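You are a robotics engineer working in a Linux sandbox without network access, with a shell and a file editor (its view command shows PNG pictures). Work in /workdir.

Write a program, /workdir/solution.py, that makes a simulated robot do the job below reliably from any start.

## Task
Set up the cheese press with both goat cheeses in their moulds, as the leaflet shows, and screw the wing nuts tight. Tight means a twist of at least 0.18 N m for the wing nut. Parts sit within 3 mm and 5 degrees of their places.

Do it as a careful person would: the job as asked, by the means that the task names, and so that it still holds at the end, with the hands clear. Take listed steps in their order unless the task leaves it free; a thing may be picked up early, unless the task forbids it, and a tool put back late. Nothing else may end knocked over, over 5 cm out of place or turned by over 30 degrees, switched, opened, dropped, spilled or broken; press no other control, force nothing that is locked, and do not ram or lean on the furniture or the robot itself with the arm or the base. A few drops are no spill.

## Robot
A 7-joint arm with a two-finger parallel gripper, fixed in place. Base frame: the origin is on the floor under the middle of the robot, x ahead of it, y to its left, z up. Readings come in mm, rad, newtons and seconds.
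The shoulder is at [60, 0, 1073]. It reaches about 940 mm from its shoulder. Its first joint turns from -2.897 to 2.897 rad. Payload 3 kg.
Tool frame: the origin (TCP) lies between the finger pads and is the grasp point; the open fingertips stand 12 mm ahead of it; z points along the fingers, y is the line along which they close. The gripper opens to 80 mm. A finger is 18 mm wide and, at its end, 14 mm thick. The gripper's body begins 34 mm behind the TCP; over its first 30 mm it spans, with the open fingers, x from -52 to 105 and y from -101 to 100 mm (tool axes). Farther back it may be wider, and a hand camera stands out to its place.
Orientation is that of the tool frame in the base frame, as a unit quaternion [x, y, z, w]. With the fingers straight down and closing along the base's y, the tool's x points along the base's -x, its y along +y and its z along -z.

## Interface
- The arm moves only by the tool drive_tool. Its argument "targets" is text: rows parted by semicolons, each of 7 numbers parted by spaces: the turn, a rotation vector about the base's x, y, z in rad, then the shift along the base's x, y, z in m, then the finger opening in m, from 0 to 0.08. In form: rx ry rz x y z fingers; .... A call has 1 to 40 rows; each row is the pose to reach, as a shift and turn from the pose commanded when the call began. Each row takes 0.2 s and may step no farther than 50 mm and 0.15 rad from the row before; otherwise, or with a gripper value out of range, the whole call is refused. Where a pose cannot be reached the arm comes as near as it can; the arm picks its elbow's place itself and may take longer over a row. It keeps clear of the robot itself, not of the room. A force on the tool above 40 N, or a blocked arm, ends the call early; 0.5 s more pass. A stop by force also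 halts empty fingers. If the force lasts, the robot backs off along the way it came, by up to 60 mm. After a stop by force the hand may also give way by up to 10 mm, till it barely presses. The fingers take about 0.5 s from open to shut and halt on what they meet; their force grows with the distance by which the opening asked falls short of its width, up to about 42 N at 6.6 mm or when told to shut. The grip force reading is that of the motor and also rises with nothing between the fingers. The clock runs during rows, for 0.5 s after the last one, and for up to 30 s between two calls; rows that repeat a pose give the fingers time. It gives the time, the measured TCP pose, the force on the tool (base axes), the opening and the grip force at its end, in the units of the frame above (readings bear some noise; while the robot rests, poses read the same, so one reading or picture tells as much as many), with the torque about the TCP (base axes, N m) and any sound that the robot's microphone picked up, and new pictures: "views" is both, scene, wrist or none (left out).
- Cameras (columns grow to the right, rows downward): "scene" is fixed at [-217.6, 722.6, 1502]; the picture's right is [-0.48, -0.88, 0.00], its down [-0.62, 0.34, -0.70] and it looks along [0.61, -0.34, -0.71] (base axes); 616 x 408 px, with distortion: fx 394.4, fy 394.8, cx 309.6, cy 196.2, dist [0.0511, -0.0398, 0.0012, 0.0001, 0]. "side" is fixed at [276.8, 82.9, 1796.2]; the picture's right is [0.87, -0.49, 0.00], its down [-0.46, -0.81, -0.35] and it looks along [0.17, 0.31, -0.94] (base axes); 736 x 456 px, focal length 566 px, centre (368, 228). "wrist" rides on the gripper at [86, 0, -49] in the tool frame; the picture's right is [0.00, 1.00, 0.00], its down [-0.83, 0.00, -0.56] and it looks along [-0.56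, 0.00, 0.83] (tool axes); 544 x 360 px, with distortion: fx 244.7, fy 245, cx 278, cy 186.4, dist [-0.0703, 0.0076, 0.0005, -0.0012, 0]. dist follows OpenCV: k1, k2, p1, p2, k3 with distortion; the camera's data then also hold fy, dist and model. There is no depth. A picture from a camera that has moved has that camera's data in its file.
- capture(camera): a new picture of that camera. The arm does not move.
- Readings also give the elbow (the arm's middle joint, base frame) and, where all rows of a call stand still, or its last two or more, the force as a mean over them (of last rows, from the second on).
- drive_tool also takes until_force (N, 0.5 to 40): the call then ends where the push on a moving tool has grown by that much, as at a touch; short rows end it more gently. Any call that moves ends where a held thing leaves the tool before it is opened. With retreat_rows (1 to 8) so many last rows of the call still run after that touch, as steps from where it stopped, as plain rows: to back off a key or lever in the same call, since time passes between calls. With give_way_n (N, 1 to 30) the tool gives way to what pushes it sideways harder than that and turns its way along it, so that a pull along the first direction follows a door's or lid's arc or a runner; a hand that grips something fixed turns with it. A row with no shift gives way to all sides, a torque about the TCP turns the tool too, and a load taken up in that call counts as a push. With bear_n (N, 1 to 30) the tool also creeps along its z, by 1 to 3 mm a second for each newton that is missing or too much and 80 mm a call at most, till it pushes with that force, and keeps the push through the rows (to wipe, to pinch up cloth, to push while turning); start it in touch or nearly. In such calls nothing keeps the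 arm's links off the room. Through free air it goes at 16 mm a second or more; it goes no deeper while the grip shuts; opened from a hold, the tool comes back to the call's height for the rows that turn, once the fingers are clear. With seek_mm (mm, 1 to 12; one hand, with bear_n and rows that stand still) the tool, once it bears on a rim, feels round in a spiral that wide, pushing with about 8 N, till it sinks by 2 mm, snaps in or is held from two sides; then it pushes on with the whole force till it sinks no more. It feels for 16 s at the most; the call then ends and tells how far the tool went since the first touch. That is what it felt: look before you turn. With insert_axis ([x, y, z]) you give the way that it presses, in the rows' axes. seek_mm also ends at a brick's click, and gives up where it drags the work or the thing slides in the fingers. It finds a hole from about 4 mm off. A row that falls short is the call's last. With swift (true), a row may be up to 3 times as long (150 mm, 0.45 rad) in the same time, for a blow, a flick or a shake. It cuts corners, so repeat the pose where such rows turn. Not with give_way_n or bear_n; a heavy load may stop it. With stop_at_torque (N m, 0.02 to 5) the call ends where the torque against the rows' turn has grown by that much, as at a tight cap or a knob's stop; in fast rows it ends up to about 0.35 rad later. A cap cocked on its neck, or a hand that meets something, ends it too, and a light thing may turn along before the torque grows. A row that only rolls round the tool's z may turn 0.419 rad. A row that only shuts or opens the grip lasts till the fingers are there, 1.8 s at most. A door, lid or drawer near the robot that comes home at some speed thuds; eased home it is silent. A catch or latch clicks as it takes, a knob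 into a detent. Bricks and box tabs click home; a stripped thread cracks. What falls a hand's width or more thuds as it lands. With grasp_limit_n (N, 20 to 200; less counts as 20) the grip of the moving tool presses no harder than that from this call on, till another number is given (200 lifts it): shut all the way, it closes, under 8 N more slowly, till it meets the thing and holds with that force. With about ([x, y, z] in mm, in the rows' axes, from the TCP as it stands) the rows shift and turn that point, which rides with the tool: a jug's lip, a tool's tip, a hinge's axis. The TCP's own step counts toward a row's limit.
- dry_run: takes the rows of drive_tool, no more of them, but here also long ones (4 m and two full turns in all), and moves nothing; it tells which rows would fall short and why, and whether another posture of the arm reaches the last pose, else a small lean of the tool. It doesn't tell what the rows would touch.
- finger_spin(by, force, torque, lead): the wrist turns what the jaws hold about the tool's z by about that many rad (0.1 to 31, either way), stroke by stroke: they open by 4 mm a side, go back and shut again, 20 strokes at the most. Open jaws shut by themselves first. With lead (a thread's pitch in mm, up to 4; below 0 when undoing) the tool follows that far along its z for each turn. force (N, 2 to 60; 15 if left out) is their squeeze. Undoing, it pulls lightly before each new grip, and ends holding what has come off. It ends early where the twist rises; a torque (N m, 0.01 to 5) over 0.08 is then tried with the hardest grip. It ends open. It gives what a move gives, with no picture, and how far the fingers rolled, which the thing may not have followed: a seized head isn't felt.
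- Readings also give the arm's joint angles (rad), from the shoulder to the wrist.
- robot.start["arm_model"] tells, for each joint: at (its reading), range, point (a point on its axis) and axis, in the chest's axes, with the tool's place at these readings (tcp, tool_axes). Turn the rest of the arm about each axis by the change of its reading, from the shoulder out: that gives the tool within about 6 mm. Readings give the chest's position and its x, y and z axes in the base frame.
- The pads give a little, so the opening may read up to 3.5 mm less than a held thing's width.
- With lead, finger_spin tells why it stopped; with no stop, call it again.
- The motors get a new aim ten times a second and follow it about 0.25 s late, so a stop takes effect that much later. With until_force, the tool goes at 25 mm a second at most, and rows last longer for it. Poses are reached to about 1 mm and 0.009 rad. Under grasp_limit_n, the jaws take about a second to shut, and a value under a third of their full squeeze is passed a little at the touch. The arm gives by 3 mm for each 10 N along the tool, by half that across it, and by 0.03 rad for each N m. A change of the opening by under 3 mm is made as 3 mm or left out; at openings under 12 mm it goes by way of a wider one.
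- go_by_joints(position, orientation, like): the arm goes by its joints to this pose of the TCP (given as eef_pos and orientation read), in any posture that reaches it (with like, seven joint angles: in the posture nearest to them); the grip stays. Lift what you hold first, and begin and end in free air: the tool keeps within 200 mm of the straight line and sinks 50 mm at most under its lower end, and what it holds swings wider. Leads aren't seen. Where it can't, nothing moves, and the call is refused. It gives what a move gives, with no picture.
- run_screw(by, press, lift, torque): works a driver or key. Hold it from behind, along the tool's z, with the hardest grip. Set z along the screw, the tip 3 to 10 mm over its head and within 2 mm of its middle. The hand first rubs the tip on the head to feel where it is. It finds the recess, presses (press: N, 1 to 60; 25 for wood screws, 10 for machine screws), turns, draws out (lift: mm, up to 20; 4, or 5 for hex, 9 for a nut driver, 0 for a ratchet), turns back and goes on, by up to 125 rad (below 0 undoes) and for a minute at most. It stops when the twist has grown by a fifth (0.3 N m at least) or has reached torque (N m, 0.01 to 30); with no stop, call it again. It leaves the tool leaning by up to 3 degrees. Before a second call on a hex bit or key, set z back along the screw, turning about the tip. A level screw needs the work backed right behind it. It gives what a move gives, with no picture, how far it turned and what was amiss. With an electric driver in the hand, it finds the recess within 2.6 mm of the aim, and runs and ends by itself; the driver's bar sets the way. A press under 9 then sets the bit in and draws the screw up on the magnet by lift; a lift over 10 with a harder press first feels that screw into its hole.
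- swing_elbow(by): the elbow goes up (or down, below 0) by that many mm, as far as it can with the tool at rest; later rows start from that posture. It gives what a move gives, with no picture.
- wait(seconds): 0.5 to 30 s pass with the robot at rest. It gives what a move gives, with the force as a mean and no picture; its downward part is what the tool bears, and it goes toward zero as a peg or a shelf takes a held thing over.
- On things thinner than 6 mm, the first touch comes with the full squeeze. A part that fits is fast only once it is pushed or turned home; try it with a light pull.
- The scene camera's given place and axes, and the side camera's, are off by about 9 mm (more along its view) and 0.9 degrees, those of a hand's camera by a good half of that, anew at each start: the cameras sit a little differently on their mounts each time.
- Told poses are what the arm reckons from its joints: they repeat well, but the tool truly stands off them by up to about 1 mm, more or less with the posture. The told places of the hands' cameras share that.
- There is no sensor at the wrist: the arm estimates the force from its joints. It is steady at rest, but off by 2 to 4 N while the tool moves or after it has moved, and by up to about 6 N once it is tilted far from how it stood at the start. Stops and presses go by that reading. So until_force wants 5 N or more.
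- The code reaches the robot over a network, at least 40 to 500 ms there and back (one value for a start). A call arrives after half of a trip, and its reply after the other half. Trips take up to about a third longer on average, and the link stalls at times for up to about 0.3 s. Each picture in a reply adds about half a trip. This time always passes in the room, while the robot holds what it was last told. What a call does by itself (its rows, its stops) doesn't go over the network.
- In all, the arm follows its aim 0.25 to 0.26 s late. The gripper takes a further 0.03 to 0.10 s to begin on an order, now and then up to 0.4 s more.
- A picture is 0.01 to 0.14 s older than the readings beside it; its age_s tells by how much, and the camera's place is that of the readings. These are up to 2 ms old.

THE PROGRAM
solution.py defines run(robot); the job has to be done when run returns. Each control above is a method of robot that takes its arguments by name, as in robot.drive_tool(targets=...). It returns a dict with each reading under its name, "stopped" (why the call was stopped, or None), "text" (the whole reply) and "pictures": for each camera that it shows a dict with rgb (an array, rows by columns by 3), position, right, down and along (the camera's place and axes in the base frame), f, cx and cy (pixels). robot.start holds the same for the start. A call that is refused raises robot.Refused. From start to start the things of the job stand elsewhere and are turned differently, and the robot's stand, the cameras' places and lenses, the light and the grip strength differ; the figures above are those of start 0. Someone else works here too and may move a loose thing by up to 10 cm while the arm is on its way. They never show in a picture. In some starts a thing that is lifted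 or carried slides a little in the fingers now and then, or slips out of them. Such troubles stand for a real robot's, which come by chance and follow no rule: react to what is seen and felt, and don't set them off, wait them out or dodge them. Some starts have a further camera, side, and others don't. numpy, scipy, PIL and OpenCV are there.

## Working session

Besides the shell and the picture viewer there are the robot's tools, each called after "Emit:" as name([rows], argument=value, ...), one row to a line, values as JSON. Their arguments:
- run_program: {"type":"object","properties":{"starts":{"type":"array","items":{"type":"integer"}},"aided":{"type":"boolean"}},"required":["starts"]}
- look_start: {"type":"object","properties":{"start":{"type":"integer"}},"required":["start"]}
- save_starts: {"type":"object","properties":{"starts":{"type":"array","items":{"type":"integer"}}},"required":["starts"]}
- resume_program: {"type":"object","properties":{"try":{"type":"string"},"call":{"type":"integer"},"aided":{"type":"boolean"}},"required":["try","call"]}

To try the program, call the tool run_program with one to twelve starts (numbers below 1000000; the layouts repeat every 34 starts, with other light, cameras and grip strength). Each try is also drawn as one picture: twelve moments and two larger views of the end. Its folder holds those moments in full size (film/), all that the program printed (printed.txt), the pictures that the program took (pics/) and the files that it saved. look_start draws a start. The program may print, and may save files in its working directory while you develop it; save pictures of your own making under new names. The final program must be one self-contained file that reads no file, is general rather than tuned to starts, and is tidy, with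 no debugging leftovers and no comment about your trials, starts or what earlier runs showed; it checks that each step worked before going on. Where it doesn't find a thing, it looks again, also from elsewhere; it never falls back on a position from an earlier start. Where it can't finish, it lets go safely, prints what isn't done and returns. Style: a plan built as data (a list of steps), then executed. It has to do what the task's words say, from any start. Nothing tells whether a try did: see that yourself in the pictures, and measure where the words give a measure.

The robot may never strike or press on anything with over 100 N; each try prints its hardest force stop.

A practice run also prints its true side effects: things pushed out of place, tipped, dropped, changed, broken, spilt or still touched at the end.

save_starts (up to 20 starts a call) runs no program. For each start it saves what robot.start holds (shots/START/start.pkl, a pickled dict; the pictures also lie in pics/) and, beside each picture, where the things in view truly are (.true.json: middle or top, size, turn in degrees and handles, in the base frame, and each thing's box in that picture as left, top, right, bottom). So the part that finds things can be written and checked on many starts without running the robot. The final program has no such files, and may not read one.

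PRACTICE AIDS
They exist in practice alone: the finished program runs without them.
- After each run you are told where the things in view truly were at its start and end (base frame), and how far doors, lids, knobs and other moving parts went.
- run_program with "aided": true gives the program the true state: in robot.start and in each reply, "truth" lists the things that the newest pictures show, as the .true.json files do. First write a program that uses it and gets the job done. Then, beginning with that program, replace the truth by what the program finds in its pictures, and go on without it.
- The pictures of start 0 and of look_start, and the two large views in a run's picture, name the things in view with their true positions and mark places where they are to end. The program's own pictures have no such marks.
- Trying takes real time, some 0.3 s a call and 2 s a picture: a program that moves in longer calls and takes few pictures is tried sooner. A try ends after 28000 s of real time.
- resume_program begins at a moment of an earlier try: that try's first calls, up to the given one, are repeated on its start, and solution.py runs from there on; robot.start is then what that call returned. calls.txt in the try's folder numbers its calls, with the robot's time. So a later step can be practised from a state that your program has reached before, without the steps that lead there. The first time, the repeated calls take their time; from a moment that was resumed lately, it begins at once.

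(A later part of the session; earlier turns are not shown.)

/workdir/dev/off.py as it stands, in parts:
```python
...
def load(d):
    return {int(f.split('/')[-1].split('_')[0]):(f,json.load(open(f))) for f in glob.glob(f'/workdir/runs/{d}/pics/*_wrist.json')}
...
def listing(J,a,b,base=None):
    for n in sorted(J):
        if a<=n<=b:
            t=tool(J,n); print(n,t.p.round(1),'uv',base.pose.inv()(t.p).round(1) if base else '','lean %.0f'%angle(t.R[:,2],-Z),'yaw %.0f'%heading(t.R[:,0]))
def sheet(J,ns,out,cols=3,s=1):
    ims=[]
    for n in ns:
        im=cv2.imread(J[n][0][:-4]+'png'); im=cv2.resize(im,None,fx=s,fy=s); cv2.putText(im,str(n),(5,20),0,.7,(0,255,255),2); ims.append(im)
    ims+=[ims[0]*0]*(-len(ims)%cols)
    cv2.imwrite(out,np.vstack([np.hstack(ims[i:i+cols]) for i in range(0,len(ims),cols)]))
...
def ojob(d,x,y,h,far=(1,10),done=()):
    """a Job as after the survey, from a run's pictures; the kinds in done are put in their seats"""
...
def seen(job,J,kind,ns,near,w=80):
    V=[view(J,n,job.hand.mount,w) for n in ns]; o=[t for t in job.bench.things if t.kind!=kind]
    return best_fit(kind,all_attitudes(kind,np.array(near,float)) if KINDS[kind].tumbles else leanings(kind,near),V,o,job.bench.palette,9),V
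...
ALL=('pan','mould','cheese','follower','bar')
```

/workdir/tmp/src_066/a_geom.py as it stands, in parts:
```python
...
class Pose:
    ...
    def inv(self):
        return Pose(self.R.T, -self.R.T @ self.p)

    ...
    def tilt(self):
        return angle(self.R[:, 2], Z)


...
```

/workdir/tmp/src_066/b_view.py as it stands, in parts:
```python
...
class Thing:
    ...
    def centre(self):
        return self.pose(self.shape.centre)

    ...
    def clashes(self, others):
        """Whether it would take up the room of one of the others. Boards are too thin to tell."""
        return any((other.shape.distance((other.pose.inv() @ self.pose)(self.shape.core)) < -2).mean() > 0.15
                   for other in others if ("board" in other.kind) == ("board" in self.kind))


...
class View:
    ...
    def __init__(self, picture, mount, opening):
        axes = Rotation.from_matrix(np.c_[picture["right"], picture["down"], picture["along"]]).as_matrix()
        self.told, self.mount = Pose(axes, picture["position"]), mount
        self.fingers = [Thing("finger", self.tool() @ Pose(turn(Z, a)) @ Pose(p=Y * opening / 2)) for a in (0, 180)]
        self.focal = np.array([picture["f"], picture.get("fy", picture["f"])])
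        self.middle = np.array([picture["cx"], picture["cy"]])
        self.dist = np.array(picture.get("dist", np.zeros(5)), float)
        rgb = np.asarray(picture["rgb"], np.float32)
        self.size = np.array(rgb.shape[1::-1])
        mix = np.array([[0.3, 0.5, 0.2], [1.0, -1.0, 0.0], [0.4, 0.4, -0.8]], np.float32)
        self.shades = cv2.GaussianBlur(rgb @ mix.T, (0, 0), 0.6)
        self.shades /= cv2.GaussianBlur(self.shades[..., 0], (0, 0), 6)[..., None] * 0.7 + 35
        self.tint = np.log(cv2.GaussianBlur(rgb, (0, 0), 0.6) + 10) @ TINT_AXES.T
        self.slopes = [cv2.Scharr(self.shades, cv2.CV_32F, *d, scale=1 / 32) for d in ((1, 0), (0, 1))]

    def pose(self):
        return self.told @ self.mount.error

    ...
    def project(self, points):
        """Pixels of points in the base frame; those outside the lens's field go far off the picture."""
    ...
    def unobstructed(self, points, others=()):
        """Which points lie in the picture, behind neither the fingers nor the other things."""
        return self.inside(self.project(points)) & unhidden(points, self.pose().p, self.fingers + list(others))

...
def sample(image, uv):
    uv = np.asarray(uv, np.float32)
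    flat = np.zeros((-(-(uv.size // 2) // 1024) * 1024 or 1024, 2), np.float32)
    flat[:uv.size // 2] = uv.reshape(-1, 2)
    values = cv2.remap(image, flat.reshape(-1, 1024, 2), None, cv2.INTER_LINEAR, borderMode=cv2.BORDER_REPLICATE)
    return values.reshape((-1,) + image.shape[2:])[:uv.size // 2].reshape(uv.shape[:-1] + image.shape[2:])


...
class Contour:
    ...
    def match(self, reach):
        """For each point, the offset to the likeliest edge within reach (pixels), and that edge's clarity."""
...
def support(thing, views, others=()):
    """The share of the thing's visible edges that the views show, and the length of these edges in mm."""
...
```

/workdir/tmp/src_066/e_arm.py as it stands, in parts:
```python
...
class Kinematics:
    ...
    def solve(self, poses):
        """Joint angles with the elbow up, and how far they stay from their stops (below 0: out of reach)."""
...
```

```bash
cd /workdir; cat src/k_job.py src/j_screw.py; cat runs/066_start233/printed.txt; cat runs/066_start226/printed.txt
```

```text
# ---------------------------------------------------------------- the job

LEVELS = {"pan": 15.0, "mould": 18.5, "cheese": 23.0, "follower": 57.0, "bar": 97.0, "nut": ROD_TOP - 5}
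SPANS = {"pan": 0.0, "mould": SEAT_X, "cheese": SEAT_X, "follower": SEAT_X, "bar": 0.0, "nut": ROD_X}
FILLINGS = ("cheese", "follower")
OFF_CENTRE = {"mould": 1.1, "cheese": 1.6}    # what passes; the follower's play comes on top of the mould's offset


def bearers(kind, side):
    """The parts that are watched while this one goes in, since they have to be in their places for it."""
    return [("mould", side)] if kind in FILLINGS else [("bar", 0)] if kind == "nut" else []


class Job:
    """The steps of setting up the press. Each one checks its result and raises a Setback if it is amiss."""

    def __init__(self, robot):
        self.hand = Hand(robot)
        self.bench = Bench(self.hand)
        self.mover, self.screwer = Mover(self.bench), Screwer(self.bench)
        self.parts, self.tries = {}, Counter()

    def survey(self):
        self.bench.survey()

    def seat(self, kind, side):
        """The place of a part in the press; what goes into a mould follows that mould most of the way."""
        base = self.bench.base.pose
        seat = Pose(base.R, base((side * SPANS[kind], 0, LEVELS[kind])))
        if kind in FILLINGS:
            seat.p[:2] += 0.7 * (self.parts["mould", side].pose(Z * MOULD_H) - seat.p)[:2]
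        return seat

    def goal(self, kind, side):
        spins = (0, 180) if kind in ("pan", "bar") else range(0, 360, 15)
        guides = [self.bench.base] * (kind not in FILLINGS) + [self.parts[below] for below in bearers(kind, side)]
        leeway = {"cheese": dict(drop=45.0, press=0.0, force=6.0), "follower": dict(drop=10.0),
                  "nut": dict(slack=2.0, press=0.0, pace=0.45, short=0.8)}
        return Goal(lambda: [self.seat(kind, side) @ Pose(turn(Z, spin)) for spin in spins], guides,
                    **leeway.get(kind, {}))

    def seated(self, thing, side):
        """Whether a part, as last seen, is in its place: a nut anywhere on its rod, a cheese anywhere in its mould.

        The rod and the mould hold these two straighter than the pictures can tell."""
        seat = self.seat(thing.kind, side)
        off = seat.inv()(thing.centre()) - thing.shape.centre
        aside, tilt = np.hypot(*off[:2]), thing.pose.tilt()
        if thing.kind == "nut":
            return aside < 8 and off[2] < 2.5 and tilt < 25
        if thing.kind == "cheese":
            return aside < 9 and abs(off[2]) < 7
        askew = angle(thing.pose.R[:, 0], seat.R[:, 0]) if thing.kind in ("pan", "bar") else 0
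        return aside < 3.5 and abs(off[2]) < 3 and tilt < 7 and min(askew, 180 - askew) < 4

    def spare(self, kind, side):
        """The loose part of that kind to take next: one that has dropped into this place, else the least tried."""
        bench, seat = self.bench, self.seat(kind, side)
        if all(t in self.parts.values() for t in bench.of_kind(kind)):
            bench.complete([kind])
        loose = [t for t in bench.of_kind(kind) if t not in self.parts.values()]
        if not loose:
            raise Setback(f"no {kind} is to be seen")
        for thing in (t for t in loose if not t.quality):
            if np.hypot(*(thing.pose.p - seat.p)[:2]) < 40:
                thing.pose = seat
                bench.inspect(thing)
            if not thing.sure():
                bench.locate(thing)
        return min(loose, key=lambda t: (np.hypot(*(t.centre() - seat.p)[:2]) > 30, self.tries[t],
                                         np.linalg.norm(t.pose.p - self.hand.arm.shoulder)))

    def stages(self, thing):
        """Goals on the way for a part that can't go straight to its place: turned toward upright, or only moved."""
        tilt = thing.pose.tilt()
        if on_edge(thing):
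            yield self.mover.rest(thing, [turn(X, 90), turn(X, -90)])
        elif tilt < (40 if thing.kind == "nut" else 135):
            yield self.mover.rest(thing, [np.eye(3)])
        if thing.kind != "nut" and tilt > (40 if thing.kind in ROUND_HOLDS else 135):
            lean = 90 if tilt > 135 else 30
            yield self.mover.rest(thing, [turn(X, lean) @ turn(Z, a) for a in range(0, 360, 30)])
        if thing.kind == "nut" and tilt > 40:
            rolls = (-NUT_ROLL, NUT_ROLL, 180 - NUT_ROLL, 180 + NUT_ROLL)
            yield self.mover.rest(thing, [turn(X, 90) @ turn(Z, roll) for roll in rolls])
        if thing.kind == "nut" and tilt > 150:
            yield self.mover.rest(thing, [turn(X, NUT_SLUMP), turn(X, NUT_SLUMP) @ turn(Z, 180)])
        yield self.mover.rest(thing, [thing.pose.R])

    def place(self, kind, side):
        """Bring a part into its place, unless it is there; after a setback, its twin is tried first."""
        if not self.bench.base.sure():
            self.bench.locate(self.bench.base)
        for below in bearers(kind, side):
            if not (below in self.parts and self.parts[below].sure()):
                self.place(*below)
        thing = self.parts.pop((kind, side), None) or self.spare(kind, side)
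        self.tries[thing] += 1
        for _ in range(6):
            self.bench.locate(thing)
            if self.seated(thing, side):
                break
            if on_edge(thing) and self.mover.shove(thing):
                continue
            final = self.goal(kind, side)
            goal, grip = self.mover.choose(thing, chain([final], self.stages(thing)))
            if goal is None:
                if self.mover.shove(thing):
                    continue
                raise Setback(f"the {kind} lies where the fingers can't take it")
            self.mover.take(thing, grip)
            self.mover.put(goal)
            if goal is final and (self.bench.refit(thing, 3.0, ()) or 0) > 0.5 and self.seated(thing, side):
                break
        else:
            raise Setback(f"the {kind} does not stay in its place")
        self.parts[kind, side] = thing

    def offset(self, kind, side):
        """The shift that would bring a mould or its cheese to the middle of their place, from the latest pictures."""
        bench, thing = self.bench, self.parts[kind, side]
        thing.pose = self.seat(kind, side)
        fit([thing], bench.views, bench.others(thing), (4, 3, 2, 1.4, 1, 1), level=True)
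        return (bench.base.pose(X * side * SEAT_X) - thing.pose.p) * (1, 1, 0)

    def centre(self, side):
        """The cheese's fall leaves it and its mould anywhere within their play; slide them to the middle."""
        for leeway in (0, 0, 0.3, 0.3, 0.6, 1.0):
            self.place("cheese", side)
            shifts = {kind: self.offset(kind, side) for kind in OFF_CENTRE}
            amiss = [kind for kind, shift in shifts.items() if np.linalg.norm(shift) > OFF_CENTRE[kind] + leeway]
            if not amiss:
                return
            self.mover.slide(self.parts[amiss[0], side], shifts[amiss[0]])
        raise Setback(f"the {amiss[0]} does not slide to the middle of its place")

    def gap(self, side):
        """See to it that the nut is on its rod, and tell how far it is above the top of a level bar."""
        self.place("nut", side)
        return self.bench.base.pose.inv()(self.parts["nut", side].pose.p)[2] - LEVELS["bar"] - BAR_H

    def run_down(self, side):
        """Screw a nut down till it meets the bar, but no farther: alone it would only tip the bar."""
        gap = self.gap(side)
        while gap > 1.5:
            nut = self.parts["nut", side]
            self.screwer.seize(nut)
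            stiff = self.screwer.turn(360 * gap / THREAD_PITCH, 18, 0.7)
            self.screwer.release(nut)
            before, gap = gap, self.gap(side)
            if gap > max(1.5, before - 0.7):
                raise Setback("the nut is stiff on its rod" if stiff else "the nut does not go down its rod")

    def tighten(self, side):
        self.run_down(side)
        nut = self.parts["nut", side]
        self.screwer.seize(nut)
        twist = self.screwer.tighten()
        self.screwer.release(nut)
        print(f"The nut took a twist of {twist:.2f} N m.")

    def check(self):
        """Look at the finished press from three sides. The followers' height vouches for the hidden cheeses."""
        bench = self.bench
        views = bench.views = []
        for _ in range(3):
            bench.look_at(bench.base.pose(Z * 80), 220, None, [view.tool() for view in views])
        bench.refit(bench.base, 3.0, ())
        for (kind, side), thing in self.parts.items():
            if kind != "cheese":
                fit([thing], views, bench.others(thing), (3, 2, 1.4, 1, 1), hold=10)
                shows = support(thing, views, bench.others(thing))[0] > 0.35 and self.seated(thing, side)
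                if not (shows or (bench.inspect(thing) and self.seated(thing, side))):
                    raise Setback(f"the {kind} is not in its place")

    def withdraw(self):
        hand = self.hand
        hand.line(hand.pose.shifted(Z * np.clip(self.bench.table_z + 220 - hand.pose.p[2], 1, 100)), 20)


# ---------------------------------------------------------------- turning the nuts

class Screwer:
    """Turns a nut on its rod in strokes of half a turn, holding its boss from above."""
    WOUND_BACK, CLEAR_OF_WINGS, BOSS, OVER_FOOT = 135.0, 56.0, 18.5, 15.2
    TIGHT = 0.42    # N m: enough over the 0.18 asked for to outweigh the noise of the arm's readings

    def __init__(self, bench):
        self.bench, self.hand = bench, bench.hand
        self.start = self.at = self.aim = None
        self.idle_twists = []

    def pose(self, at):
        """The tool's pose so many degrees into a stroke, following the thread."""
        return Pose(self.start.R @ turn(Z, at), self.start.p - Z * THREAD_PITCH * at / 360)

    def roll(self, to, pace):
        return [self.pose(at) for at in np.linspace(self.at, to, int(np.ceil(abs(to - self.at) / pace)) + 1)[1:]]

    def move(self, poses, openings=None, **options):
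        stopped = self.hand.drive(poses, openings, self.aim, **options)
        self.aim = self.hand.pose if stopped else poses[-1]
        return stopped

    def seize(self, nut):
        hand = self.hand
        self.start = hand.arm.upright_at(nut.pose(Z * self.OVER_FOOT), self.WOUND_BACK)
        self.at = (heading(self.start.R[:, 0]) - heading(nut.pose.R[:, 0]) + 20) % 180 - 20
        self.start.p[2] += THREAD_PITCH * self.at / 360
        self.aim = self.pose(self.at)
        self.bench.go(self.aim.shifted(Z * 36), opening=self.CLEAR_OF_WINGS)
        self.bench.review(nut)
        self.bench.views = []
        self.start.p[:2] = nut.pose(Z * 9)[:2]
        self.aim = self.pose(self.at)
        if hand.line(self.aim, 10, until_force=8):
            raise Setback("the fingers met something on their way down to the nut")
        self.close()

    def close(self):
        self.idle_twists.append(self.hand.twist)
        self.hand.grip(0, grasp_limit_n=200)
        if abs(self.hand.width - self.BOSS) > 2.5:
            raise Setback(f"the fingers closed to {self.hand.width:.0f} mm, not on the nut's boss")

    def wind_back(self):
        self.start, self.at = self.start.shifted(-Z * THREAD_PITCH / 2), self.at - 180
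        back = [Pose(self.start.R @ turn(Z, at), self.pose(self.at).p) for at in self.at + np.arange(7, -1, -1) * 22.5]
        rows = [self.aim] + back + back[-1:]
        if self.move(rows, [self.CLEAR_OF_WINGS] * len(rows)):
            raise Setback("the hand could not turn back around the nut")
        self.close()

    def turn(self, degrees, pace, twist):
        """Turn on by that much, at so many degrees a row; tell whether the twist grew by that much first."""
        while degrees > 0.5:
            if self.at > 179:
                self.wind_back()
            to = min(self.at + degrees, 180)
            rows = self.roll(to, pace)[:39]
            stopped = self.move(rows + rows[-1:], stop_at_torque=twist)
            reached = (heading((self.start.R.T @ self.aim.R)[:, 0]) + 90) % 360 - 90
            degrees, self.at = degrees - (reached - self.at), reached
            if stopped and "torque" not in stopped:
                raise Setback(f"the nut could not be turned ({stopped})")
            if stopped:
                return True
        return False

    def tighten(self):
        """Turn on in ever smaller steps till three of them in a row have taken the twist of a tight nut."""
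        twists, turned = [0.0] * 3, 0
        while np.mean(twists[-3:]) < self.TIGHT or min(twists[-3:]) < self.TIGHT / 2:
            if turned > 1440:
                raise Setback("the nut turns without getting tight")
            step = np.interp(max(twists[-2:]), (0.12, 0.2, self.TIGHT), (60, 24, 8))
            stopped = self.turn(step, 6, 0.7)
            twists.append(self.TIGHT if stopped else self.hand.twist - np.median(self.idle_twists))
            turned += step
        return np.mean(twists[-3:])

    def release(self, nut):
        """Let go, and note that the nut has come along with the fingers."""
        nut.pose = Pose(turn(Z, heading(self.aim.R[:, 0])), self.aim.p - Z * self.OVER_FOOT)
        self.move([self.aim] * 2, [self.CLEAR_OF_WINGS] * 2)
        self.hand.line(self.hand.pose.shifted(Z * 40), 12)
Looking for the follower again.
Trying to set a wing nut on the left rod: the hand was stopped on its way (stopped in row 20: the held thing left the tool; the commanded pose is now the measured one).
Looking for the nut again.
Trying to set a wing nut on the left rod: what looked like the nut is not it.
Looking for the nut again.
Looking for the nut again.
Trying to set a wing nut on the left rod: the nut lies where the fingers can't take it.
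Trying to set a wing nut on the left rod: the fingers closed to 0 mm on the nut, not to 44 mm.
Looking for the nut again.
Trying to set a wing nut on the left rod: the hand was stopped on its way (stopped in row 3: the held thing left the tool; the commanded pose is now the measured one).
Looking for the nut again.
Trying to set a wing nut on the left rod: the nut lies where the fingers can't take it.
Trying to set a wing nut on the left rod: the fingers closed to 4 mm on the nut, not to 45 mm.
Moving the nut to where it can be taken.
Looking for the nut again.
Trying to set a wing nut on the left rod: what looked like the nut is not it.
Not done: set a wing nut on the left rod; set a wing nut on the right rod; run the left nut down to the bar; run the right nut down to the bar; tighten the right nut; tighten the left nut; check the finished press
Trying to stand the right mould in the pan: the hand was stopped on its way (stopped in row 5: the held thing left the tool; the commanded pose is now the measured one).
Looking for the mould again.
Looking for the follower again.
Trying to put a follower on the right cheese: the hand was stopped on its way (stopped in row 13: the held thing left the tool; the commanded pose is now the measured one).
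Looking for the follower again.
```

```bash
cd /workdir; export OMP_NUM_THREADS=1 OPENBLAS_NUM_THREADS=1; cat > tmp/a1.py <<'E'
import sys; sys.path.insert(0,'/workdir/dev')
from off import *
job,J=ojob('066_start233',533,-83,-88,done=ALL)
b=job.bench.base
for t in job.bench.things: print(t.kind, b.pose.inv()(t.pose.p).round(0), round(t.quality,2))
listing(J,195,400,b)
E
python3 tmp/a1.py
```

```text
base [0. 0. 0.] 0.8
leaflet [ 18. 229.   0.] 0.89
mould [-42.  -0.  18.] 0.85
mould [42.  0. 19.] 0.85
cheese [-42.   0.  23.] 0.9
cheese [42.  0. 23.] 0.85
pan [ 0.  0. 15.] 0.7
follower [-42.   0.  57.] 0.84
follower [42.  0. 57.] 0.83
bar [ 0. -0. 97.] 0.82
nut [339. 163.   9.] 0.73
nut [248. 174.  10.] 0.67
mould board [-286.   66.   -0.] 0.8
curd board [253.  41.   0.] 0.84
201 [ 611.3 -358.4  777.1] uv [276.5  72.1  37.4] lean 1 yaw -122
205 [ 610.9 -357.1  808.2] uv [275.2  71.8  68.5] lean 1 yaw -122
206 [ 631.6 -347.4  828. ] uv [266.   92.6  88.3] lean 0 yaw -112
207 [ 633.1 -352.9  828.6] uv [271.5  94.   88.9] lean 0 yaw 148
209 [ 633.2 -352.8  828.6] uv [271.4  94.1  88.9] lean 0 yaw 148
210 [ 631.3 -357.3  792.3] uv [275.9  92.1  52.6] lean 0 yaw -89
221 [556.9  17.6 936.1] uv [-101.    27.8  196.1] lean 20 yaw 161
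222 [504.7  22.3 938.6] uv [-107.2  -24.2  198.5] lean 20 yaw -97
224 [ 460.5  -49.8 1031.4] uv [-36.3 -70.5 291.3] lean 20 yaw -97
225 [ 580.4  -21.5 1045.8] uv [-61.3  50.2 305.7] lean 0 yaw -38
226 [ 529.1   40.3 1056.5] uv [-124.5    0.6  316.4] lean 20 yaw 161
227 [ 488.  -220.7 1048.2] uv [135.2 -47.6 308.2] lean 10 yaw -118
228 [ 539.1   29.9 1049.2] uv [-113.9   10.2  309.1] lean 10 yaw -87
229 [ 429.1 -438.7 1047.8] uv [ 351.6 -112.4  308. ] lean 10 yaw -144
231 [ 348.5 -192.7 1055.4] uv [ 103.5 -186.3  315.3] lean 10 yaw 100
232 [ 571.2 -256.5 1055. ] uv [173.3  34.6 315.1] lean 10 yaw 114
233 [ 130.5  183.5 1099. ] uv [-278.5 -394.1  358.4] lean 10 yaw -175
235 [ 130.5  183.6 1099. ] uv [-278.7 -394.1  358.4] lean 10 yaw -175
236 [ 441.4  287.1 1047.9] uv [-373.6  -80.4  307.5] lean 10 yaw 176
238 [722.4   2.2 817.4] uv [-81.  193.   77.5] lean 20 yaw 119
240 [722.1  10.2 817.8] uv [-89.  192.8  77.8] lean 20 yaw -118
243 [533.4  20.4 942.5] uv [-104.5    4.4  202.4] lean 0 yaw -158
244 [553.   23.5 937.8] uv [-107.    24.1  197.7] lean 20 yaw -97
245 [ 560.8  -38.2 1046.2] uv [-45.2  30.2 306.2] lean 20 yaw -116
247 [ 463.    14.8 1046.2] uv [-100.9  -66.2  306.1] lean 0 yaw -178
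248 [ 555.6   76.4 1045.6] uv [-159.9   28.   305.5] lean 20 yaw 121
249 [511.1  12.6 893.8] uv [-97.2 -18.1 153.7] lean 20 yaw 140
251 [510.7  17.3 894. ] uv [-101.9  -18.3  153.9] lean 20 yaw -136
252 [557.8  19.5 895.4] uv [-102.9   28.8  155.3] lean 20 yaw -60
253 [538.2  20.  898.8] uv [-103.9    9.2  158.7] lean 0 yaw -118
254 [ 486.4  -28.2 1002.3] uv [-57.2 -44.  262.2] lean 0 yaw -138
255 [608.1 -47.4 988.4] uv [-34.6  77.2 248.4] lean 20 yaw -79
256 [ 547.2   58.7 1008.9] uv [-142.4   19.2  268.8] lean 20 yaw 140
258 [560.  -69.9 895.2] uv [-13.4  28.6 155.2] lean 20 yaw 111
259 [515.2 -61.4 897.3] uv [-23.1 -16.  157.2] lean 20 yaw 151
263 [ 681.4 -421.2  814.9] uv [341.1 140.4  75.3] lean 20 yaw 66
264 [ 708.1 -431.4  819.5] uv [352.  166.9  80. ] lean 0 yaw 166
265 [ 701.7 -446.8  783.7] uv [367.3 160.1  44.1] lean 0 yaw -95
267 [ 701.7 -447.   784.1] uv [367.5 160.   44.6] lean 0 yaw -95
276 [ 704.6 -426.4  820. ] uv [346.9 163.5  80.4] lean 0 yaw -94
277 [ 707.4 -432.   819.3] uv [352.6 166.1  79.8] lean 0 yaw 166
278 [ 638.2 -438.4  923.6] uv [357.1  96.7 184. ] lean 0 yaw -174
280 [ 707.6 -365.1  922.8] uv [285.7 168.1 183.2] lean 0 yaw 86
281 [ 704.9 -431.7  934.3] uv [352.2 163.6 194.7] lean 20 yaw -34
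283 [ 704.9 -431.9  934.4] uv [352.3 163.5 194.9] lean 20 yaw -34
284 [ 703.8 -399.   814.7] uv [319.6 163.4  75.1] lean 20 yaw -53
285 [ 711.1 -400.5  815.2] uv [321.2 170.7  75.7] lean 20 yaw -150
286 [ 730.  -416.4  784.9] uv [337.6 189.2  45.3] lean 0 yaw 165
297 [ 622.1 -163.5  910. ] uv [ 81.8  88.1 170.2] lean 20 yaw -109
301 [ 622.1 -163.3  910.1] uv [ 81.6  88.1 170.3] lean 20 yaw -109
302 [ 519.6 -102.4  916.3] uv [ 17.9 -12.7 176.3] lean 0 yaw -170
303 [621.7 -39.6 917.2] uv [-42.   91.1 177.2] lean 20 yaw 109
305 [622.1 -39.5 917.1] uv [-42.2  91.4 177.2] lean 20 yaw 109
306 [629.6 -10.5 814.3] uv [-70.8  99.9  74.3] lean 20 yaw 118
307 [630.9  -3.1 814.4] uv [-78.1 101.4  74.4] lean 20 yaw -139
308 [560.2 -65.  896.2] uv [-18.3  28.9 156.2] lean 20 yaw -146
309 [552.5 -66.8 900.1] uv [-16.7  21.1 160.1] lean 20 yaw -8
313 [627.7  -1.7 816.6] uv [-79.7  98.1  76.6] lean 20 yaw -81
314 [633.5  -6.2 814.2] uv [-75.  103.8  74.2] lean 20 yaw 179
315 [616.2  -6.6 784.5] uv [-75.   86.6  44.5] lean 0 yaw -2
323 [527.7 -59.9 905.8] uv [-24.3  -3.4 165.7] lean 0 yaw -7
324 [506.9 -51.8 901.6] uv [-33.  -24.  161.6] lean 20 yaw -69
325 [514.6 -60.2 885.7] uv [-24.4 -16.5 145.6] lean 35 yaw 180
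330 [514.5 -60.2 885.9] uv [-24.3 -16.6 145.9] lean 35 yaw 180
337 [504.9 -62.2 906.1] uv [-22.7 -26.3 166. ] lean 20 yaw -167
338 [501.5 -67.4 908.2] uv [-17.5 -29.8 168.2] lean 20 yaw 91
339 [ 514.    -6.9 1016.5] uv [-77.8 -15.8 276.4] lean 20 yaw 110
340 [ 412.4  -51.1 1016.3] uv [ -36.3 -118.5  276.1] lean 0 yaw 172
341 [ 497.7 -120.1 1016.3] uv [ 35.  -35.1 276.3] lean 20 yaw -127
342 [ 488.  -221.1 1048.5] uv [135.6 -47.6 308.6] lean 10 yaw -118
344 [ 428.7 -438.1 1048. ] uv [ 351.  -112.8  308.2] lean 10 yaw -143
345 [ 540.    30.2 1048.2] uv [-114.2   11.2  308.1] lean 10 yaw -87
346 [ 132.6  184.3 1099.8] uv [-279.3 -391.9  359.3] lean 10 yaw -175
348 [ 132.7  184.  1099.4] uv [-279.  -391.8  358.8] lean 10 yaw -175
349 [ 435.2  287.  1055.7] uv [-373.7  -86.6  315.3] lean 10 yaw 176
350 [ 350.2 -199.1 1048. ] uv [ 109.9 -184.7  308. ] lean 10 yaw 100
352 [ 350.3 -198.6 1047.7] uv [ 109.5 -184.7  307.7] lean 10 yaw 100
353 [ 574.3 -262.6 1047.8] uv [179.5  37.5 308. ] lean 10 yaw 113
354 [632.  -11.9 813.4] uv [-69.4 102.2  73.4] lean 20 yaw 118
356 [634.2  -4.6 813.1] uv [-76.6 104.6  73.2] lean 20 yaw -139
```

```bash
cd /workdir; export OMP_NUM_THREADS=1 OPENBLAS_NUM_THREADS=1; python3 -c "
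import sys; sys.path.insert(0,'/workdir/dev')
from off import *
J=load('066_start233')
sheet(J,[238,240,258,306,307,313,314,315,324],'tmp/v1.png',3,1)
"
```

```text
(no output)
```

View /workdir/tmp/v1.png

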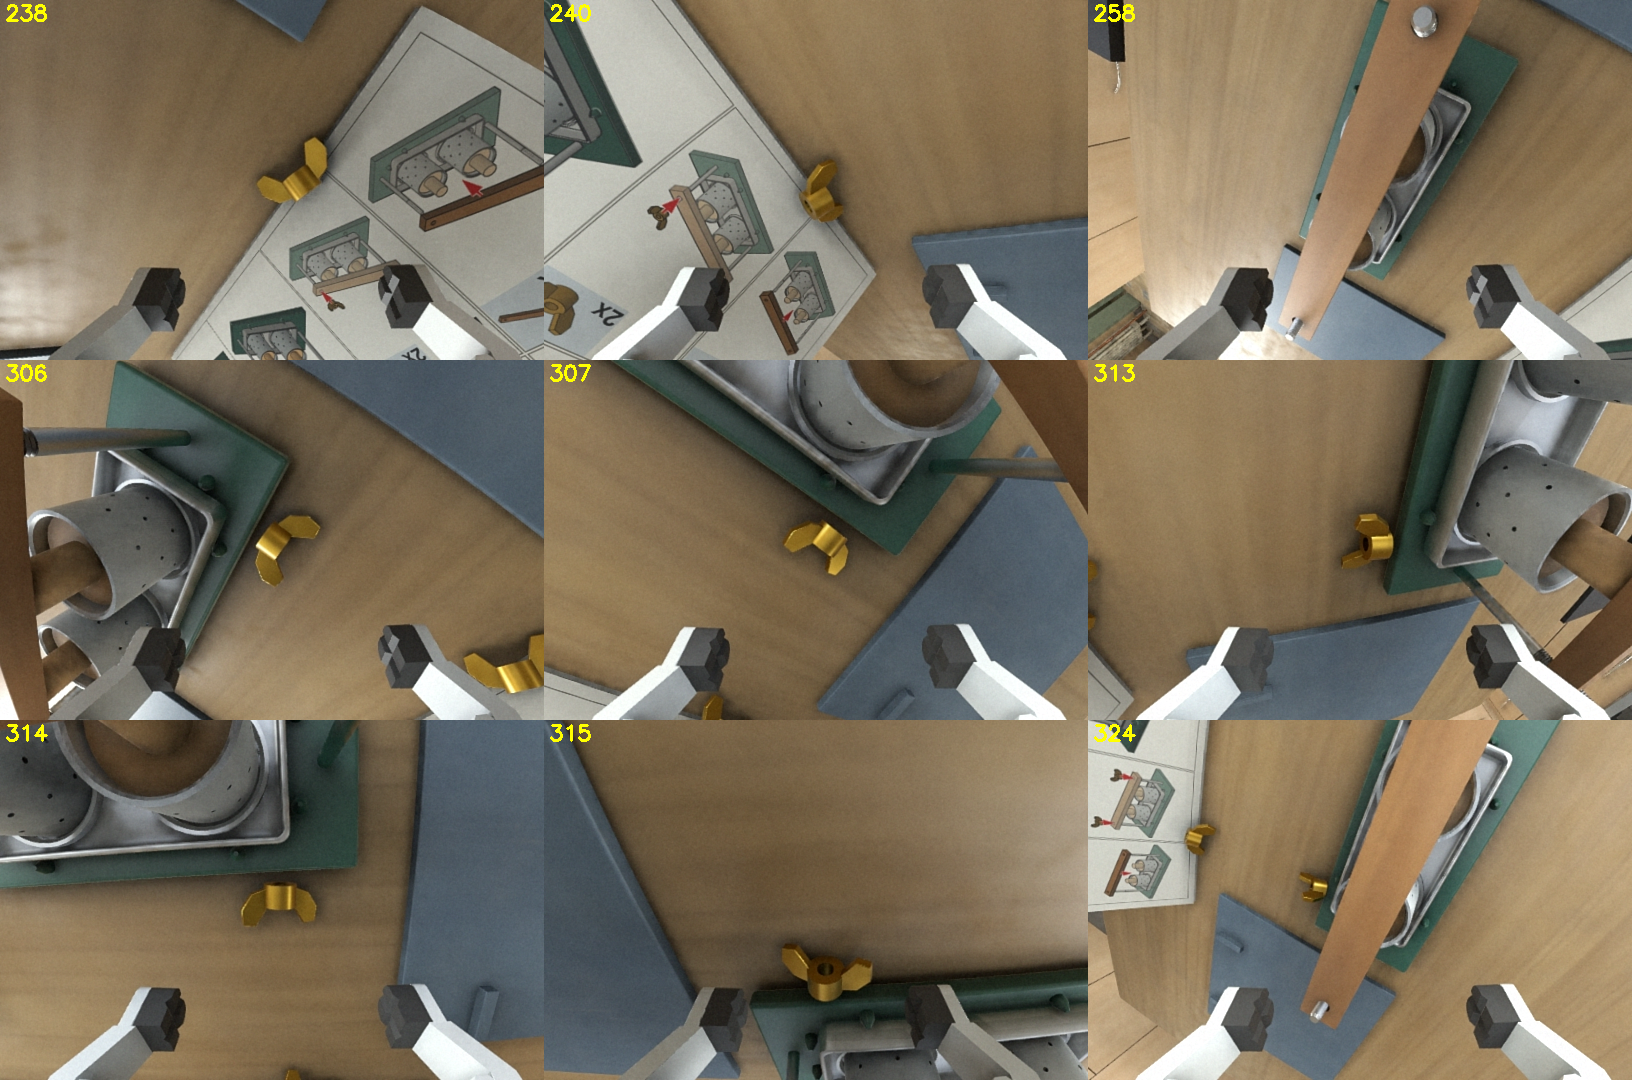

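```bash
cd /workdir; export OMP_NUM_THREADS=1 OPENBLAS_NUM_THREADS=1; cat src/b_view.py; cat > tmp/a2.py <<'E'
import sys; sys.path.insert(0,'/workdir/dev')
from off import *
job,J=ojob('066_start233',533,-83,-88,done=ALL)
B=job.bench; b=B.base; P=B.palette
print(P.green)
def rep(ns,near):
    t,V=seen(job,J,'nut',ns,b.pose(near))
    o=[x for x in B.things if x.kind!='nut']
    print(ns,b.pose.inv()(t.centre()).round(1),'tilt %.0f q %.2f'%(t.pose.tilt(),t.quality),'supp',np.round(support(t,V,o),2),'match %.2f'%P.match(t,V,o),'clash',t.clashes(o))
    pts=t.pose(t.shape.core); print('   tint',[np.round(np.median(sample(v.tint,v.project(pts[v.unobstructed(pts,o)])),0)-P.green,2) for v in V])
    return t
for near in [(-85,215,10),(-91,221,10),(-80,210,10)]: rep([238,240],near)
rep([306,307],(-76,67,10)); rep([313,314],(-76,67,10)); rep([354,356],(-76,67,10))
for ns in ([258,259],[308,309],[323,324],[249,251],[252,253]):
    # point where axes cross
    A=np.zeros((3,3)); r=np.zeros(3)
    for n in ns:
        j=J[n][1]; d=np.array(j['along']); Q=np.eye(3)-np.outer(d,d); A+=Q; r+=Q@np.array(j['position'])
    p=np.linalg.solve(A,r); print('aim',b.pose.inv()(p).round(0)); rep(ns,b.pose.inv()(p))
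E
python3 tmp/a2.py
```

```text
# ---------------------------------------------------------------- pictures

NOMINAL_MOUNT = Pose(np.c_[Y, unit(np.array([-0.8269, 0, -0.5623])), unit(np.array([-0.5623, 0, 0.8269]))],
                     (86.0, 0.0, -48.8))
TINT_AXES = np.array([[1, 0, -1], [0.56, -1, 0.44], [0, 1, 0]], np.float32)   # warmth, lack of green, lightness


class Thing:
    """A shape at a pose; quality tells how well the pictures last bore it out, and is 0 once it has gone astray."""
    DOUBTFUL = 0.5

    def __init__(self, kind, pose):
        self.kind, self.shape, self.pose = kind, KINDS[kind].shape, pose
        self.quality = 0.0

    def centre(self):
        return self.pose(self.shape.centre)

    def sure(self):
        return self.quality > self.DOUBTFUL

    def reversed(self):
        """Its pose if it were turned end over end in its place."""
        return self.pose @ Pose(turn(X, 180), 2 * self.shape.centre)

    def clashes(self, others):
        """Whether it would take up the room of one of the others. Boards are too thin to tell."""
        return any((other.shape.distance((other.pose.inv() @ self.pose)(self.shape.core)) < -2).mean() > 0.15
                   for other in others if ("board" in other.kind) == ("board" in self.kind))


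class Mount:
    """How the hand camera truly sits, relative to where the robot tells it to be."""

    def __init__(self):
        self.error = Pose()


class View:
    """One picture with its camera."""

    def __init__(self, picture, mount, opening):
        axes = Rotation.from_matrix(np.c_[picture["right"], picture["down"], picture["along"]]).as_matrix()
        self.told, self.mount = Pose(axes, picture["position"]), mount
        self.fingers = [Thing("finger", self.tool() @ Pose(turn(Z, a)) @ Pose(p=Y * opening / 2)) for a in (0, 180)]
        self.focal = np.array([picture["f"], picture.get("fy", picture["f"])])
        self.middle = np.array([picture["cx"], picture["cy"]])
        self.dist = np.array(picture.get("dist", np.zeros(5)), float)
        rgb = np.asarray(picture["rgb"], np.float32)
        self.size = np.array(rgb.shape[1::-1])
        mix = np.array([[0.3, 0.5, 0.2], [1.0, -1.0, 0.0], [0.4, 0.4, -0.8]], np.float32)
        self.shades = cv2.GaussianBlur(rgb @ mix.T, (0, 0), 0.6)
        self.shades /= cv2.GaussianBlur(self.shades[..., 0], (0, 0), 6)[..., None] * 0.7 + 35
        self.tint = np.log(cv2.GaussianBlur(rgb, (0, 0), 0.6) + 10) @ TINT_AXES.T
        self.slopes = [cv2.Scharr(self.shades, cv2.CV_32F, *d, scale=1 / 32) for d in ((1, 0), (0, 1))]

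    def pose(self):
        return self.told @ self.mount.error

    def tool(self):
        return self.told @ NOMINAL_MOUNT.inv()

    def project(self, points):
        """Pixels of points in the base frame; those outside the lens's field go far off the picture."""
        q = self.pose().inv()(points)
        a, b = np.moveaxis(q[..., :2] / np.maximum(q[..., 2:], 1e-3), -1, 0)
        k1, k2, p1, p2, k3 = self.dist
        r = a * a + b * b
        near = np.minimum(r, 3.0)
        gain = 1 + near * (k1 + near * (k2 + near * k3))
        uv = np.stack([a * gain + 2 * p1 * a * b + p2 * (r + 2 * a * a),
                       b * gain + 2 * p2 * a * b + p1 * (r + 2 * b * b)], -1) * self.focal + self.middle
        return np.where(r[..., None] < 3.0, uv, -1e4)

    def inside(self, uv, margin=3):
        return ((uv >= margin) & (uv <= self.size - 1 - margin)).all(-1)

    def unobstructed(self, points, others=()):
        """Which points lie in the picture, behind neither the fingers nor the other things."""
        return self.inside(self.project(points)) & unhidden(points, self.pose().p, self.fingers + list(others))

    def cover(self, things):
        """A picture that is 1 where the fingers or the things are."""
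        mask = np.zeros(self.size[::-1], np.uint8)
        for thing in self.fingers + things:
            uv = self.project(thing.pose(thing.shape.points))
            for solid in range(len(thing.shape.solids)):
                spots = uv[(thing.shape.owner == solid) & (uv[:, 0] > -1e3)]
                if len(spots):
                    cv2.fillConvexPoly(mask, cv2.convexHull(spots.round().astype(np.int32)), 1)
        return cv2.dilate(mask, np.ones((3, 3), np.uint8))

    def specks(self, points):
        """How much darker than its surroundings the picture is at each of the points."""
        wide, fine = (cv2.GaussianBlur(self.tint, (0, 0), blur) for blur in (2.5, 0.6))
        return sample(wide - fine, self.project(points))[:, 2]

    def edge_strength(self, uv, normals):
        """How steeply the picture changes along the normals, less its change across them."""
        gx, gy = (sample(slope, uv) for slope in self.slopes)
        nx, ny = normals[..., :1], normals[..., 1:]
        across, along = ((gx * nx + gy * ny) ** 2).sum(-1), ((gx * ny - gy * nx) ** 2).sum(-1)
        return np.sqrt(np.maximum(across - along, 0))


def unhidden(points, eye, things):
    """Which points show from the eye past the things."""
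    free = np.ones(len(points), bool)
    sight = unit(eye - points)
    for thing in things:
        offset = thing.centre() - points
        near = free & (np.linalg.norm(offset - sight * (offset * sight).sum(1, keepdims=True).clip(0), axis=1)
                       < thing.shape.radius + 2)
        if near.any():
            local = thing.pose.inv()
            free[near] = ~thing.shape.hides(local(points[near]), local(eye), -1.5 if thing.kind == "finger" else 0.3)
    return free


def sample(image, uv):
    uv = np.asarray(uv, np.float32)
    flat = np.zeros((-(-(uv.size // 2) // 1024) * 1024 or 1024, 2), np.float32)
    flat[:uv.size // 2] = uv.reshape(-1, 2)
    values = cv2.remap(image, flat.reshape(-1, 1024, 2), None, cv2.INTER_LINEAR, borderMode=cv2.BORDER_REPLICATE)
    return values.reshape((-1,) + image.shape[2:])[:uv.size // 2].reshape(uv.shape[:-1] + image.shape[2:])


# ---------------------------------------------------------------- fitting shapes to edges

class Contour:
    """The edges of a thing that show in a view."""

    def __init__(self, thing, view, others):
        shape, pose, eye = thing.shape, thing.pose, view.pose().p
        index, outline = shape.contour(pose.inv()(eye))
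        keep = view.unobstructed(pose(shape.points[index]), [o for o in others if o is not thing])
        self.thing, self.view, self.points = thing, view, pose(shape.points[index[keep]])
        self.uv = view.project(self.points)
        tangents = view.project(self.points + shape.tangents[index[keep]] @ pose.R.T) - self.uv
        worth = np.where(outline, 1.0, np.where(shape.inner[index], KINDS[thing.kind].hollows, 0.5))
        self.weights = np.linalg.norm(tangents, axis=1).clip(0, 8) * worth[keep]
        self.normals = unit(tangents[:, ::-1] * (1, -1))
        self.scale = view.focal[0] / max(np.linalg.norm(thing.centre() - eye), 90)

    def pixels(self, mm):
        return np.clip(mm * self.scale, 1.5, 16)

    def match(self, reach):
        """For each point, the offset to the likeliest edge within reach (pixels), and that edge's clarity."""
        pitch = 0.5 if reach < 5 else 1.0
        offsets = np.arange(-np.ceil(reach / pitch) - 1, np.ceil(reach / pitch) + 1.5) * pitch
        normals = self.normals[:, None]
        strength = self.view.edge_strength(self.uv[:, None] + offsets[:, None] * normals, normals)
        left, mid, right = strength[:, :-2], strength[:, 1:-1], strength[:, 2:]
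        clarity = mid ** 2 / (mid ** 2 + 0.035 ** 2) * ((mid >= left) & (mid > right))
        best = (clarity * mid ** 0.3 * np.exp(-(offsets[1:-1] / reach) ** 2)).argmax(1)[:, None]
        left, mid, right, clarity = (np.take_along_axis(a, best, 1)[:, 0] for a in (left, mid, right, clarity))
        between = (right - left) / np.maximum(2 * (2 * mid - left - right), 1e-9)
        return offsets[1:-1][best[:, 0]] + between.clip(-0.5, 0.5) * pitch, clarity

    def rates(self):
        """Pixels along the normals per step of the thing's pose, and per step of the camera's mount."""
        camera = self.view.pose()
        q = camera.inv()(self.points)
        push = np.c_[self.normals, -(self.normals * q[:, :2]).sum(1) / q[:, 2]] * self.view.focal[0] / q[:, 2:]
        world = push @ camera.R.T
        return (np.c_[np.cross(self.points - self.thing.pose.p, world), world],
                -np.c_[np.cross(q, push), push] @ np.kron(np.eye(2), self.view.mount.error.R.T))


def fit(things, views, others=(), reaches=(5, 3, 2, 1.4, 1, 1), hold=0.0, mount=None, level=False):
    """Move the things (and the mount, if given) till their edges lie on those in the views.

    reaches tells how far off, in mm, an edge is sought in each round; hold ties each pose to where it began;
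    level keeps each thing's tilt as it is."""
    size = 6 * len(things) + 6
    begun = [thing.pose for thing in things]
    levers = np.concatenate([[(0.6 * t.shape.radius) ** 2] * 3 + [1] * 3 for t in things] + [[1000] * 3 + [1] * 3])
    fixed = [[1, 1, 0, 0, 0, 2] if KINDS[t.kind].flat else [level, level, 0, 0, 0, 0] for t in things]
    ties = levers * np.r_[hold + 1e3 * np.ravel(fixed), np.zeros(6)]
    for reach in reaches:
        rows, misses, weights, scales = [np.zeros((0, size))], [[]], [[]], [[]]
        for i, thing in enumerate(things):
            for contour in contours(thing, views, others):
                miss, clarity = contour.match(contour.pixels(reach))
                row = np.zeros((len(miss), size))
                row[:, 6 * i:6 * i + 6], by_mount = contour.rates()
                if mount:
                    row[:, -6:] = by_mount
                rows.append(row)
                misses.append(miss)
                weights.append(clarity * contour.weights)
                scales.append(np.full(len(miss), 0.35 * contour.pixels(reach)))
        rows, misses, weights, scales = (np.concatenate(a) for a in (rows, misses, weights, scales))
        pull = ties * np.concatenate([t.pose.step_to(b) for t, b in zip(things, begun)] + [np.zeros(6)])
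        step = np.zeros(size)
        for _ in range(4):
            w = weights / (1 + ((misses - rows @ step) / scales) ** 2)
            step = np.linalg.solve(rows.T @ (rows * w[:, None]) + np.diag(ties + levers), rows.T @ (w * misses) + pull)
        for i, thing in enumerate(things):
            thing.pose = thing.pose.nudged(step[6 * i:6 * i + 6])
        if mount:
            mount.error = mount.error.nudged(step[-6:])


def contours(thing, views, others):
    return [c for c in (Contour(thing, view, others) for view in views) if len(c.points)]


def support(thing, views, others=()):
    """The share of the thing's visible edges that the views show, and the length of these edges in mm."""
    found = total = length = 0.0
    for contour in contours(thing, views, others):
        reach = contour.pixels(1.1)
        miss, clarity = contour.match(reach)
        found += (contour.weights * np.sqrt(clarity) * np.exp(-(miss / (0.87 * reach)) ** 2)).sum()
        total += contour.weights.sum()
        length += contour.weights.sum() / contour.scale
    return found / max(total, 1.0), length
[-0.249 -0.258  4.69 ]
[238, 240] [-89.1 222.6   7. ] tilt 139 q 0.52 supp [  0.52 287.57] match 0.83 clash False
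   tint [array([ 1.43, -0.03,  0.11], dtype=float32), array([ 1.43, -0.02, -0.01], dtype=float32)]
[238, 240] [-93.3 221.   10.2] tilt 142 q 0.85 supp [  0.85 384.78] match 0.88 clash False
   tint [array([ 1.44, -0.04,  0.12], dtype=float32), array([ 1.46, -0.02, -0.08], dtype=float32)]
[238, 240] [-82.7 209.3  14.4] tilt 71 q 0.42 supp [  0.42 332.46] match 0.66 clash False
   tint [array([1.07, 0.09, 0.04], dtype=float32), array([ 1.49, -0.02, -0.35], dtype=float32)]
[306, 307] [-75.7  74.7   8.6] tilt 90 q 0.88 supp [  0.88 377.24] match 0.85 clash False
   tint [array([ 1.5 , -0.04, -0.06], dtype=float32), array([ 1.43, -0.04,  0.18], dtype=float32)]
[313, 314] [-76.   74.6   8.4] tilt 91 q 0.82 supp [  0.82 386.73] match 0.81 clash False
   tint [array([ 1.48, -0.03, -0.24], dtype=float32), array([ 1.48, -0.04, -0.02], dtype=float32)]
[354, 356] [-76.2  67.8  17.4] tilt 53 q 0.85 supp [  0.85 357.  ] match 0.62 clash False
   tint [array([ 1.61, -0.05, -0.7 ], dtype=float32), array([ 1.63, -0.06, -0.49], dtype=float32)]
aim [-22.   3.  90.]
[258, 259] [-21.    1.9  93.2] tilt 120 q 0.75 supp [ 0.81 19.67] match 0.43 clash True
   tint [array([nan, nan, nan], dtype=float32), array([ 0.97,  0.26, -0.12], dtype=float32)]
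aim [-20.   1.  92.]
[308, 309] [-18.2  -0.5  96.7] tilt 67 q 0.65 supp [ 0.65 59.17] match 0.64 clash True
   tint [array([nan, nan, nan], dtype=float32), array([ 1.07,  0.23, -0.3 ], dtype=float32)]
aim [-24.   2.  97.]
[323, 324] [-21.6   2.2  94.8] tilt 111 q 0.56 supp [ 0.56 83.52] match 0.51 clash True
   tint [array([ 1.04,  0.25, -0.43], dtype=float32), array([nan, nan, nan], dtype=float32)]
aim [-100.    4.   85.]
[249, 251] [-103.     8.    88.5] tilt 70 q 0.75 supp [ 0.85 46.06] match 0.39 clash False
   tint [array([ 0.94,  0.26, -0.32], dtype=float32), array([nan, nan, nan], dtype=float32)]
aim [-99.   7.  88.]
[252, 253] [-103.    -5.1   86.1] tilt 123 q 0.57 supp [ 0.79 41.75] match 0.26 clash False
   tint [array([0.53, 0.24, 0.07], dtype=float32), array([0.93, 0.25, 0.03], dtype=float32)]
numpy/_core/fromnumeric.py:3860: RuntimeWarning: Mean of empty slice.
  return _methods._mean(a, axis=axis, dtype=dtype,
numpy/_core/_methods.py:136: RuntimeWarning: invalid value encountered in divide
  ret = um.true_divide(
```

```bash
cd /workdir; export OMP_NUM_THREADS=1 OPENBLAS_NUM_THREADS=1; cat dev/ed.py; grep -n "def distance" -A14 src/a_geom.py; grep -n "refind\|inspect\|locate" dev/*.py tmp/m5.py tmp/m11.py | head -20; cat build.sh; cat tmp/probe.py | head -40
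```

```text
def sub(p,a,b):
    p='/workdir/src/'+p; s=open(p).read(); assert s.count(a)==1,(p,a,s.count(a)); open(p,'w').write(s.replace(a,b))
def block(p,a,b,new):
    p='/workdir/src/'+p; s=open(p).read(); i=s.index(a); j=s.index(b,i) if b else len(s); open(p,'w').write(s[:i]+new+s[j:])
90:    def distance(self, points):
91-        return (points @ self.planes[:, :3].T + self.planes[:, 3]).max(-1)
92-
93-
94-def lathe(profile, at=(0, 0), sides=36):
95-    a = np.arange(sides) * 2 * np.pi / sides
96-    even = 2 / (1 + np.cos(np.pi / sides))
97-    return Convex([(at[0] + r * even * c, at[1] + r * even * s, z)
98-                   for r, z in profile for c, s in zip(np.cos(a), np.sin(a))])
99-
100-
101-def cylinder(radius, z0, z1, at=(0, 0), sides=36):
102-    return lathe([(radius, z0), (radius, z1)], at, sides)
103-
104-
--
138:    def distance(self, points, hollow=False):
139-        """About how far the points lie outside the shape, taken as solid or with its hollows."""
140-        return np.min([np.max([body.distance(points)] + [-h.distance(points) for h in hollows if hollow], axis=0)
141-                       for body, *hollows in self.solids], axis=0)
142-
143-    def hides(self, points, eye, slack=0.25):
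144-        hidden = np.zeros(len(points), bool)
145-        for body, *hollows in self.solids:
146-            enter, leave = body.span(points, eye, -slack)
147-            hit = leave > enter
148-            for hollow in hollows:
149-                h_enter, h_leave = hollow.span(points, eye, slack)
150-                hit &= (h_enter > enter) | (h_leave < leave)
151-            hidden |= hit
152-        return hidden
dev/dims.py:29:    import inspect
dev/dims.py:30:    d={k:v.default for k,v in inspect.signature(MK[th.kind]).parameters.items()}; d.update(cur)
dev/exp1.py:2:    p0=thing.pose; bench.inspect(thing); log('INSPECT',thing.kind,'q%.2f'%thing.quality,fp(p0,thing.pose),versus(rec,thing))
dev/exp2.py:24:    p0=nut.pose; bench.inspect(nut); log('INSPECT','q%.2f'%nut.quality,fp(p0,nut.pose),versus(rec,nut),f1(nut.pose.R[2]*100))
dev/exp2.py:30:        p0=nut.pose; bench.inspect(nut); log('INSPECT','q%.2f'%nut.quality,fp(p0,nut.pose),versus(rec,nut),f1(nut.pose.R[2]*100))
dev/exp3.py:29:            p0=nut.pose; bench.inspect(nut); log('INSPECT','q%.2f'%nut.quality,fp(p0,nut.pose),versus(rec,nut),f1(nut.pose.R[2]*100))
dev/exp3.py:30:            if nut.quality<0.5: nut=bench.refind(nut); bench.inspect(nut)
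dev/exp4.py:29:        p0=nut.pose; bench.inspect(nut); log('INSPECT','q%.2f'%nut.quality,fp(p0,nut.pose),versus(rec,nut),f1(B.pose.inv()(nut.pose.p))); snap('insp')
dev/trace.py:55:_wrap(Bench,'inspect',lambda s,t:t.pose,lambda s,p0,r,t:log('INSPECT',t.kind,r,'q%.2f'%t.quality,f1(t.centre()),fp(p0,t.pose),_att(t),versus(s.hand.robot,t)))
dev/trace.py:57:_wrap(Bench,'refind',None,lambda s,x,r,t:log('REFOUND',t.kind,'q%.2f'%t.quality,f1(t.centre()),_att(t)))
tmp/m11.py:5:def inspect(s,t): t.quality=.8; return True
tmp/m11.py:6:S.Bench.inspect=inspect
#!/bin/bash
cd /workdir; cat src/[a-y]_*.py ${1:-src/z_run.py} > solution.py


def run(robot):
    import pickle, json, glob
    np.set_printoptions(linewidth=200, suppress=True)
    class Still:
        start = pickle.load(open('/workdir/shots/223/start.pkl', 'rb'))
    hand = Hand(Still); hand.robot = robot; hand.read(robot.start); hand.opening = 0.0
    me, th, g, ti = pickle.load(open('/workdir/tmp/oj_061_start223.pkl', 'rb'))
    things = []
    for k, R, p, q in th:
        if k in ('base', 'leaflet', 'curd board', 'mould board'):
            things.append(Thing(k, Pose(R, p)))
    base = things[0]
    things.append(Thing('bar', Pose(base.pose.R, base.pose((0, 0, 97)))))
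    j = json.load(open('/workdir/runs/061_start223/pics/337_wrist.json'))
    G = Pose(Rotation.from_matrix(np.c_[j['right'], j['down'], j['along']]).as_matrix(), j['position']) @ NOMINAL_MOUNT.inv()
    rel = Relief(things, 740.0)
    def say(tag):
        r = hand.reply
        c = robot.capture(camera='scene')
        bars = [(t.get('middle'), t.get('turn', t.get('turned'))) for t in c.get('truth', []) if 'bar' in str(t.get('name', t))]
        print(tag, r['time_s'], base.pose.inv()(hand.pose.p).round(0), 'lean %.0f' % (angle(hand.pose.R[:, 2], -Z)),
              r['wrist_force'], round(hand.width, 1), (r['stopped'] or '')[:50], bars)
    say('start')
    way = route(hand, G, rel, np.array([[0, 0, 25.], [12, 0, 0], [-12, 0, 0]]))
    print(len(way))
    hand.drive(way[:22]); say('22')
    for i in range(22, len(way), 3):
        hand.drive(way[i:i + 3], views='wrist'); say(str(i + 3))
```

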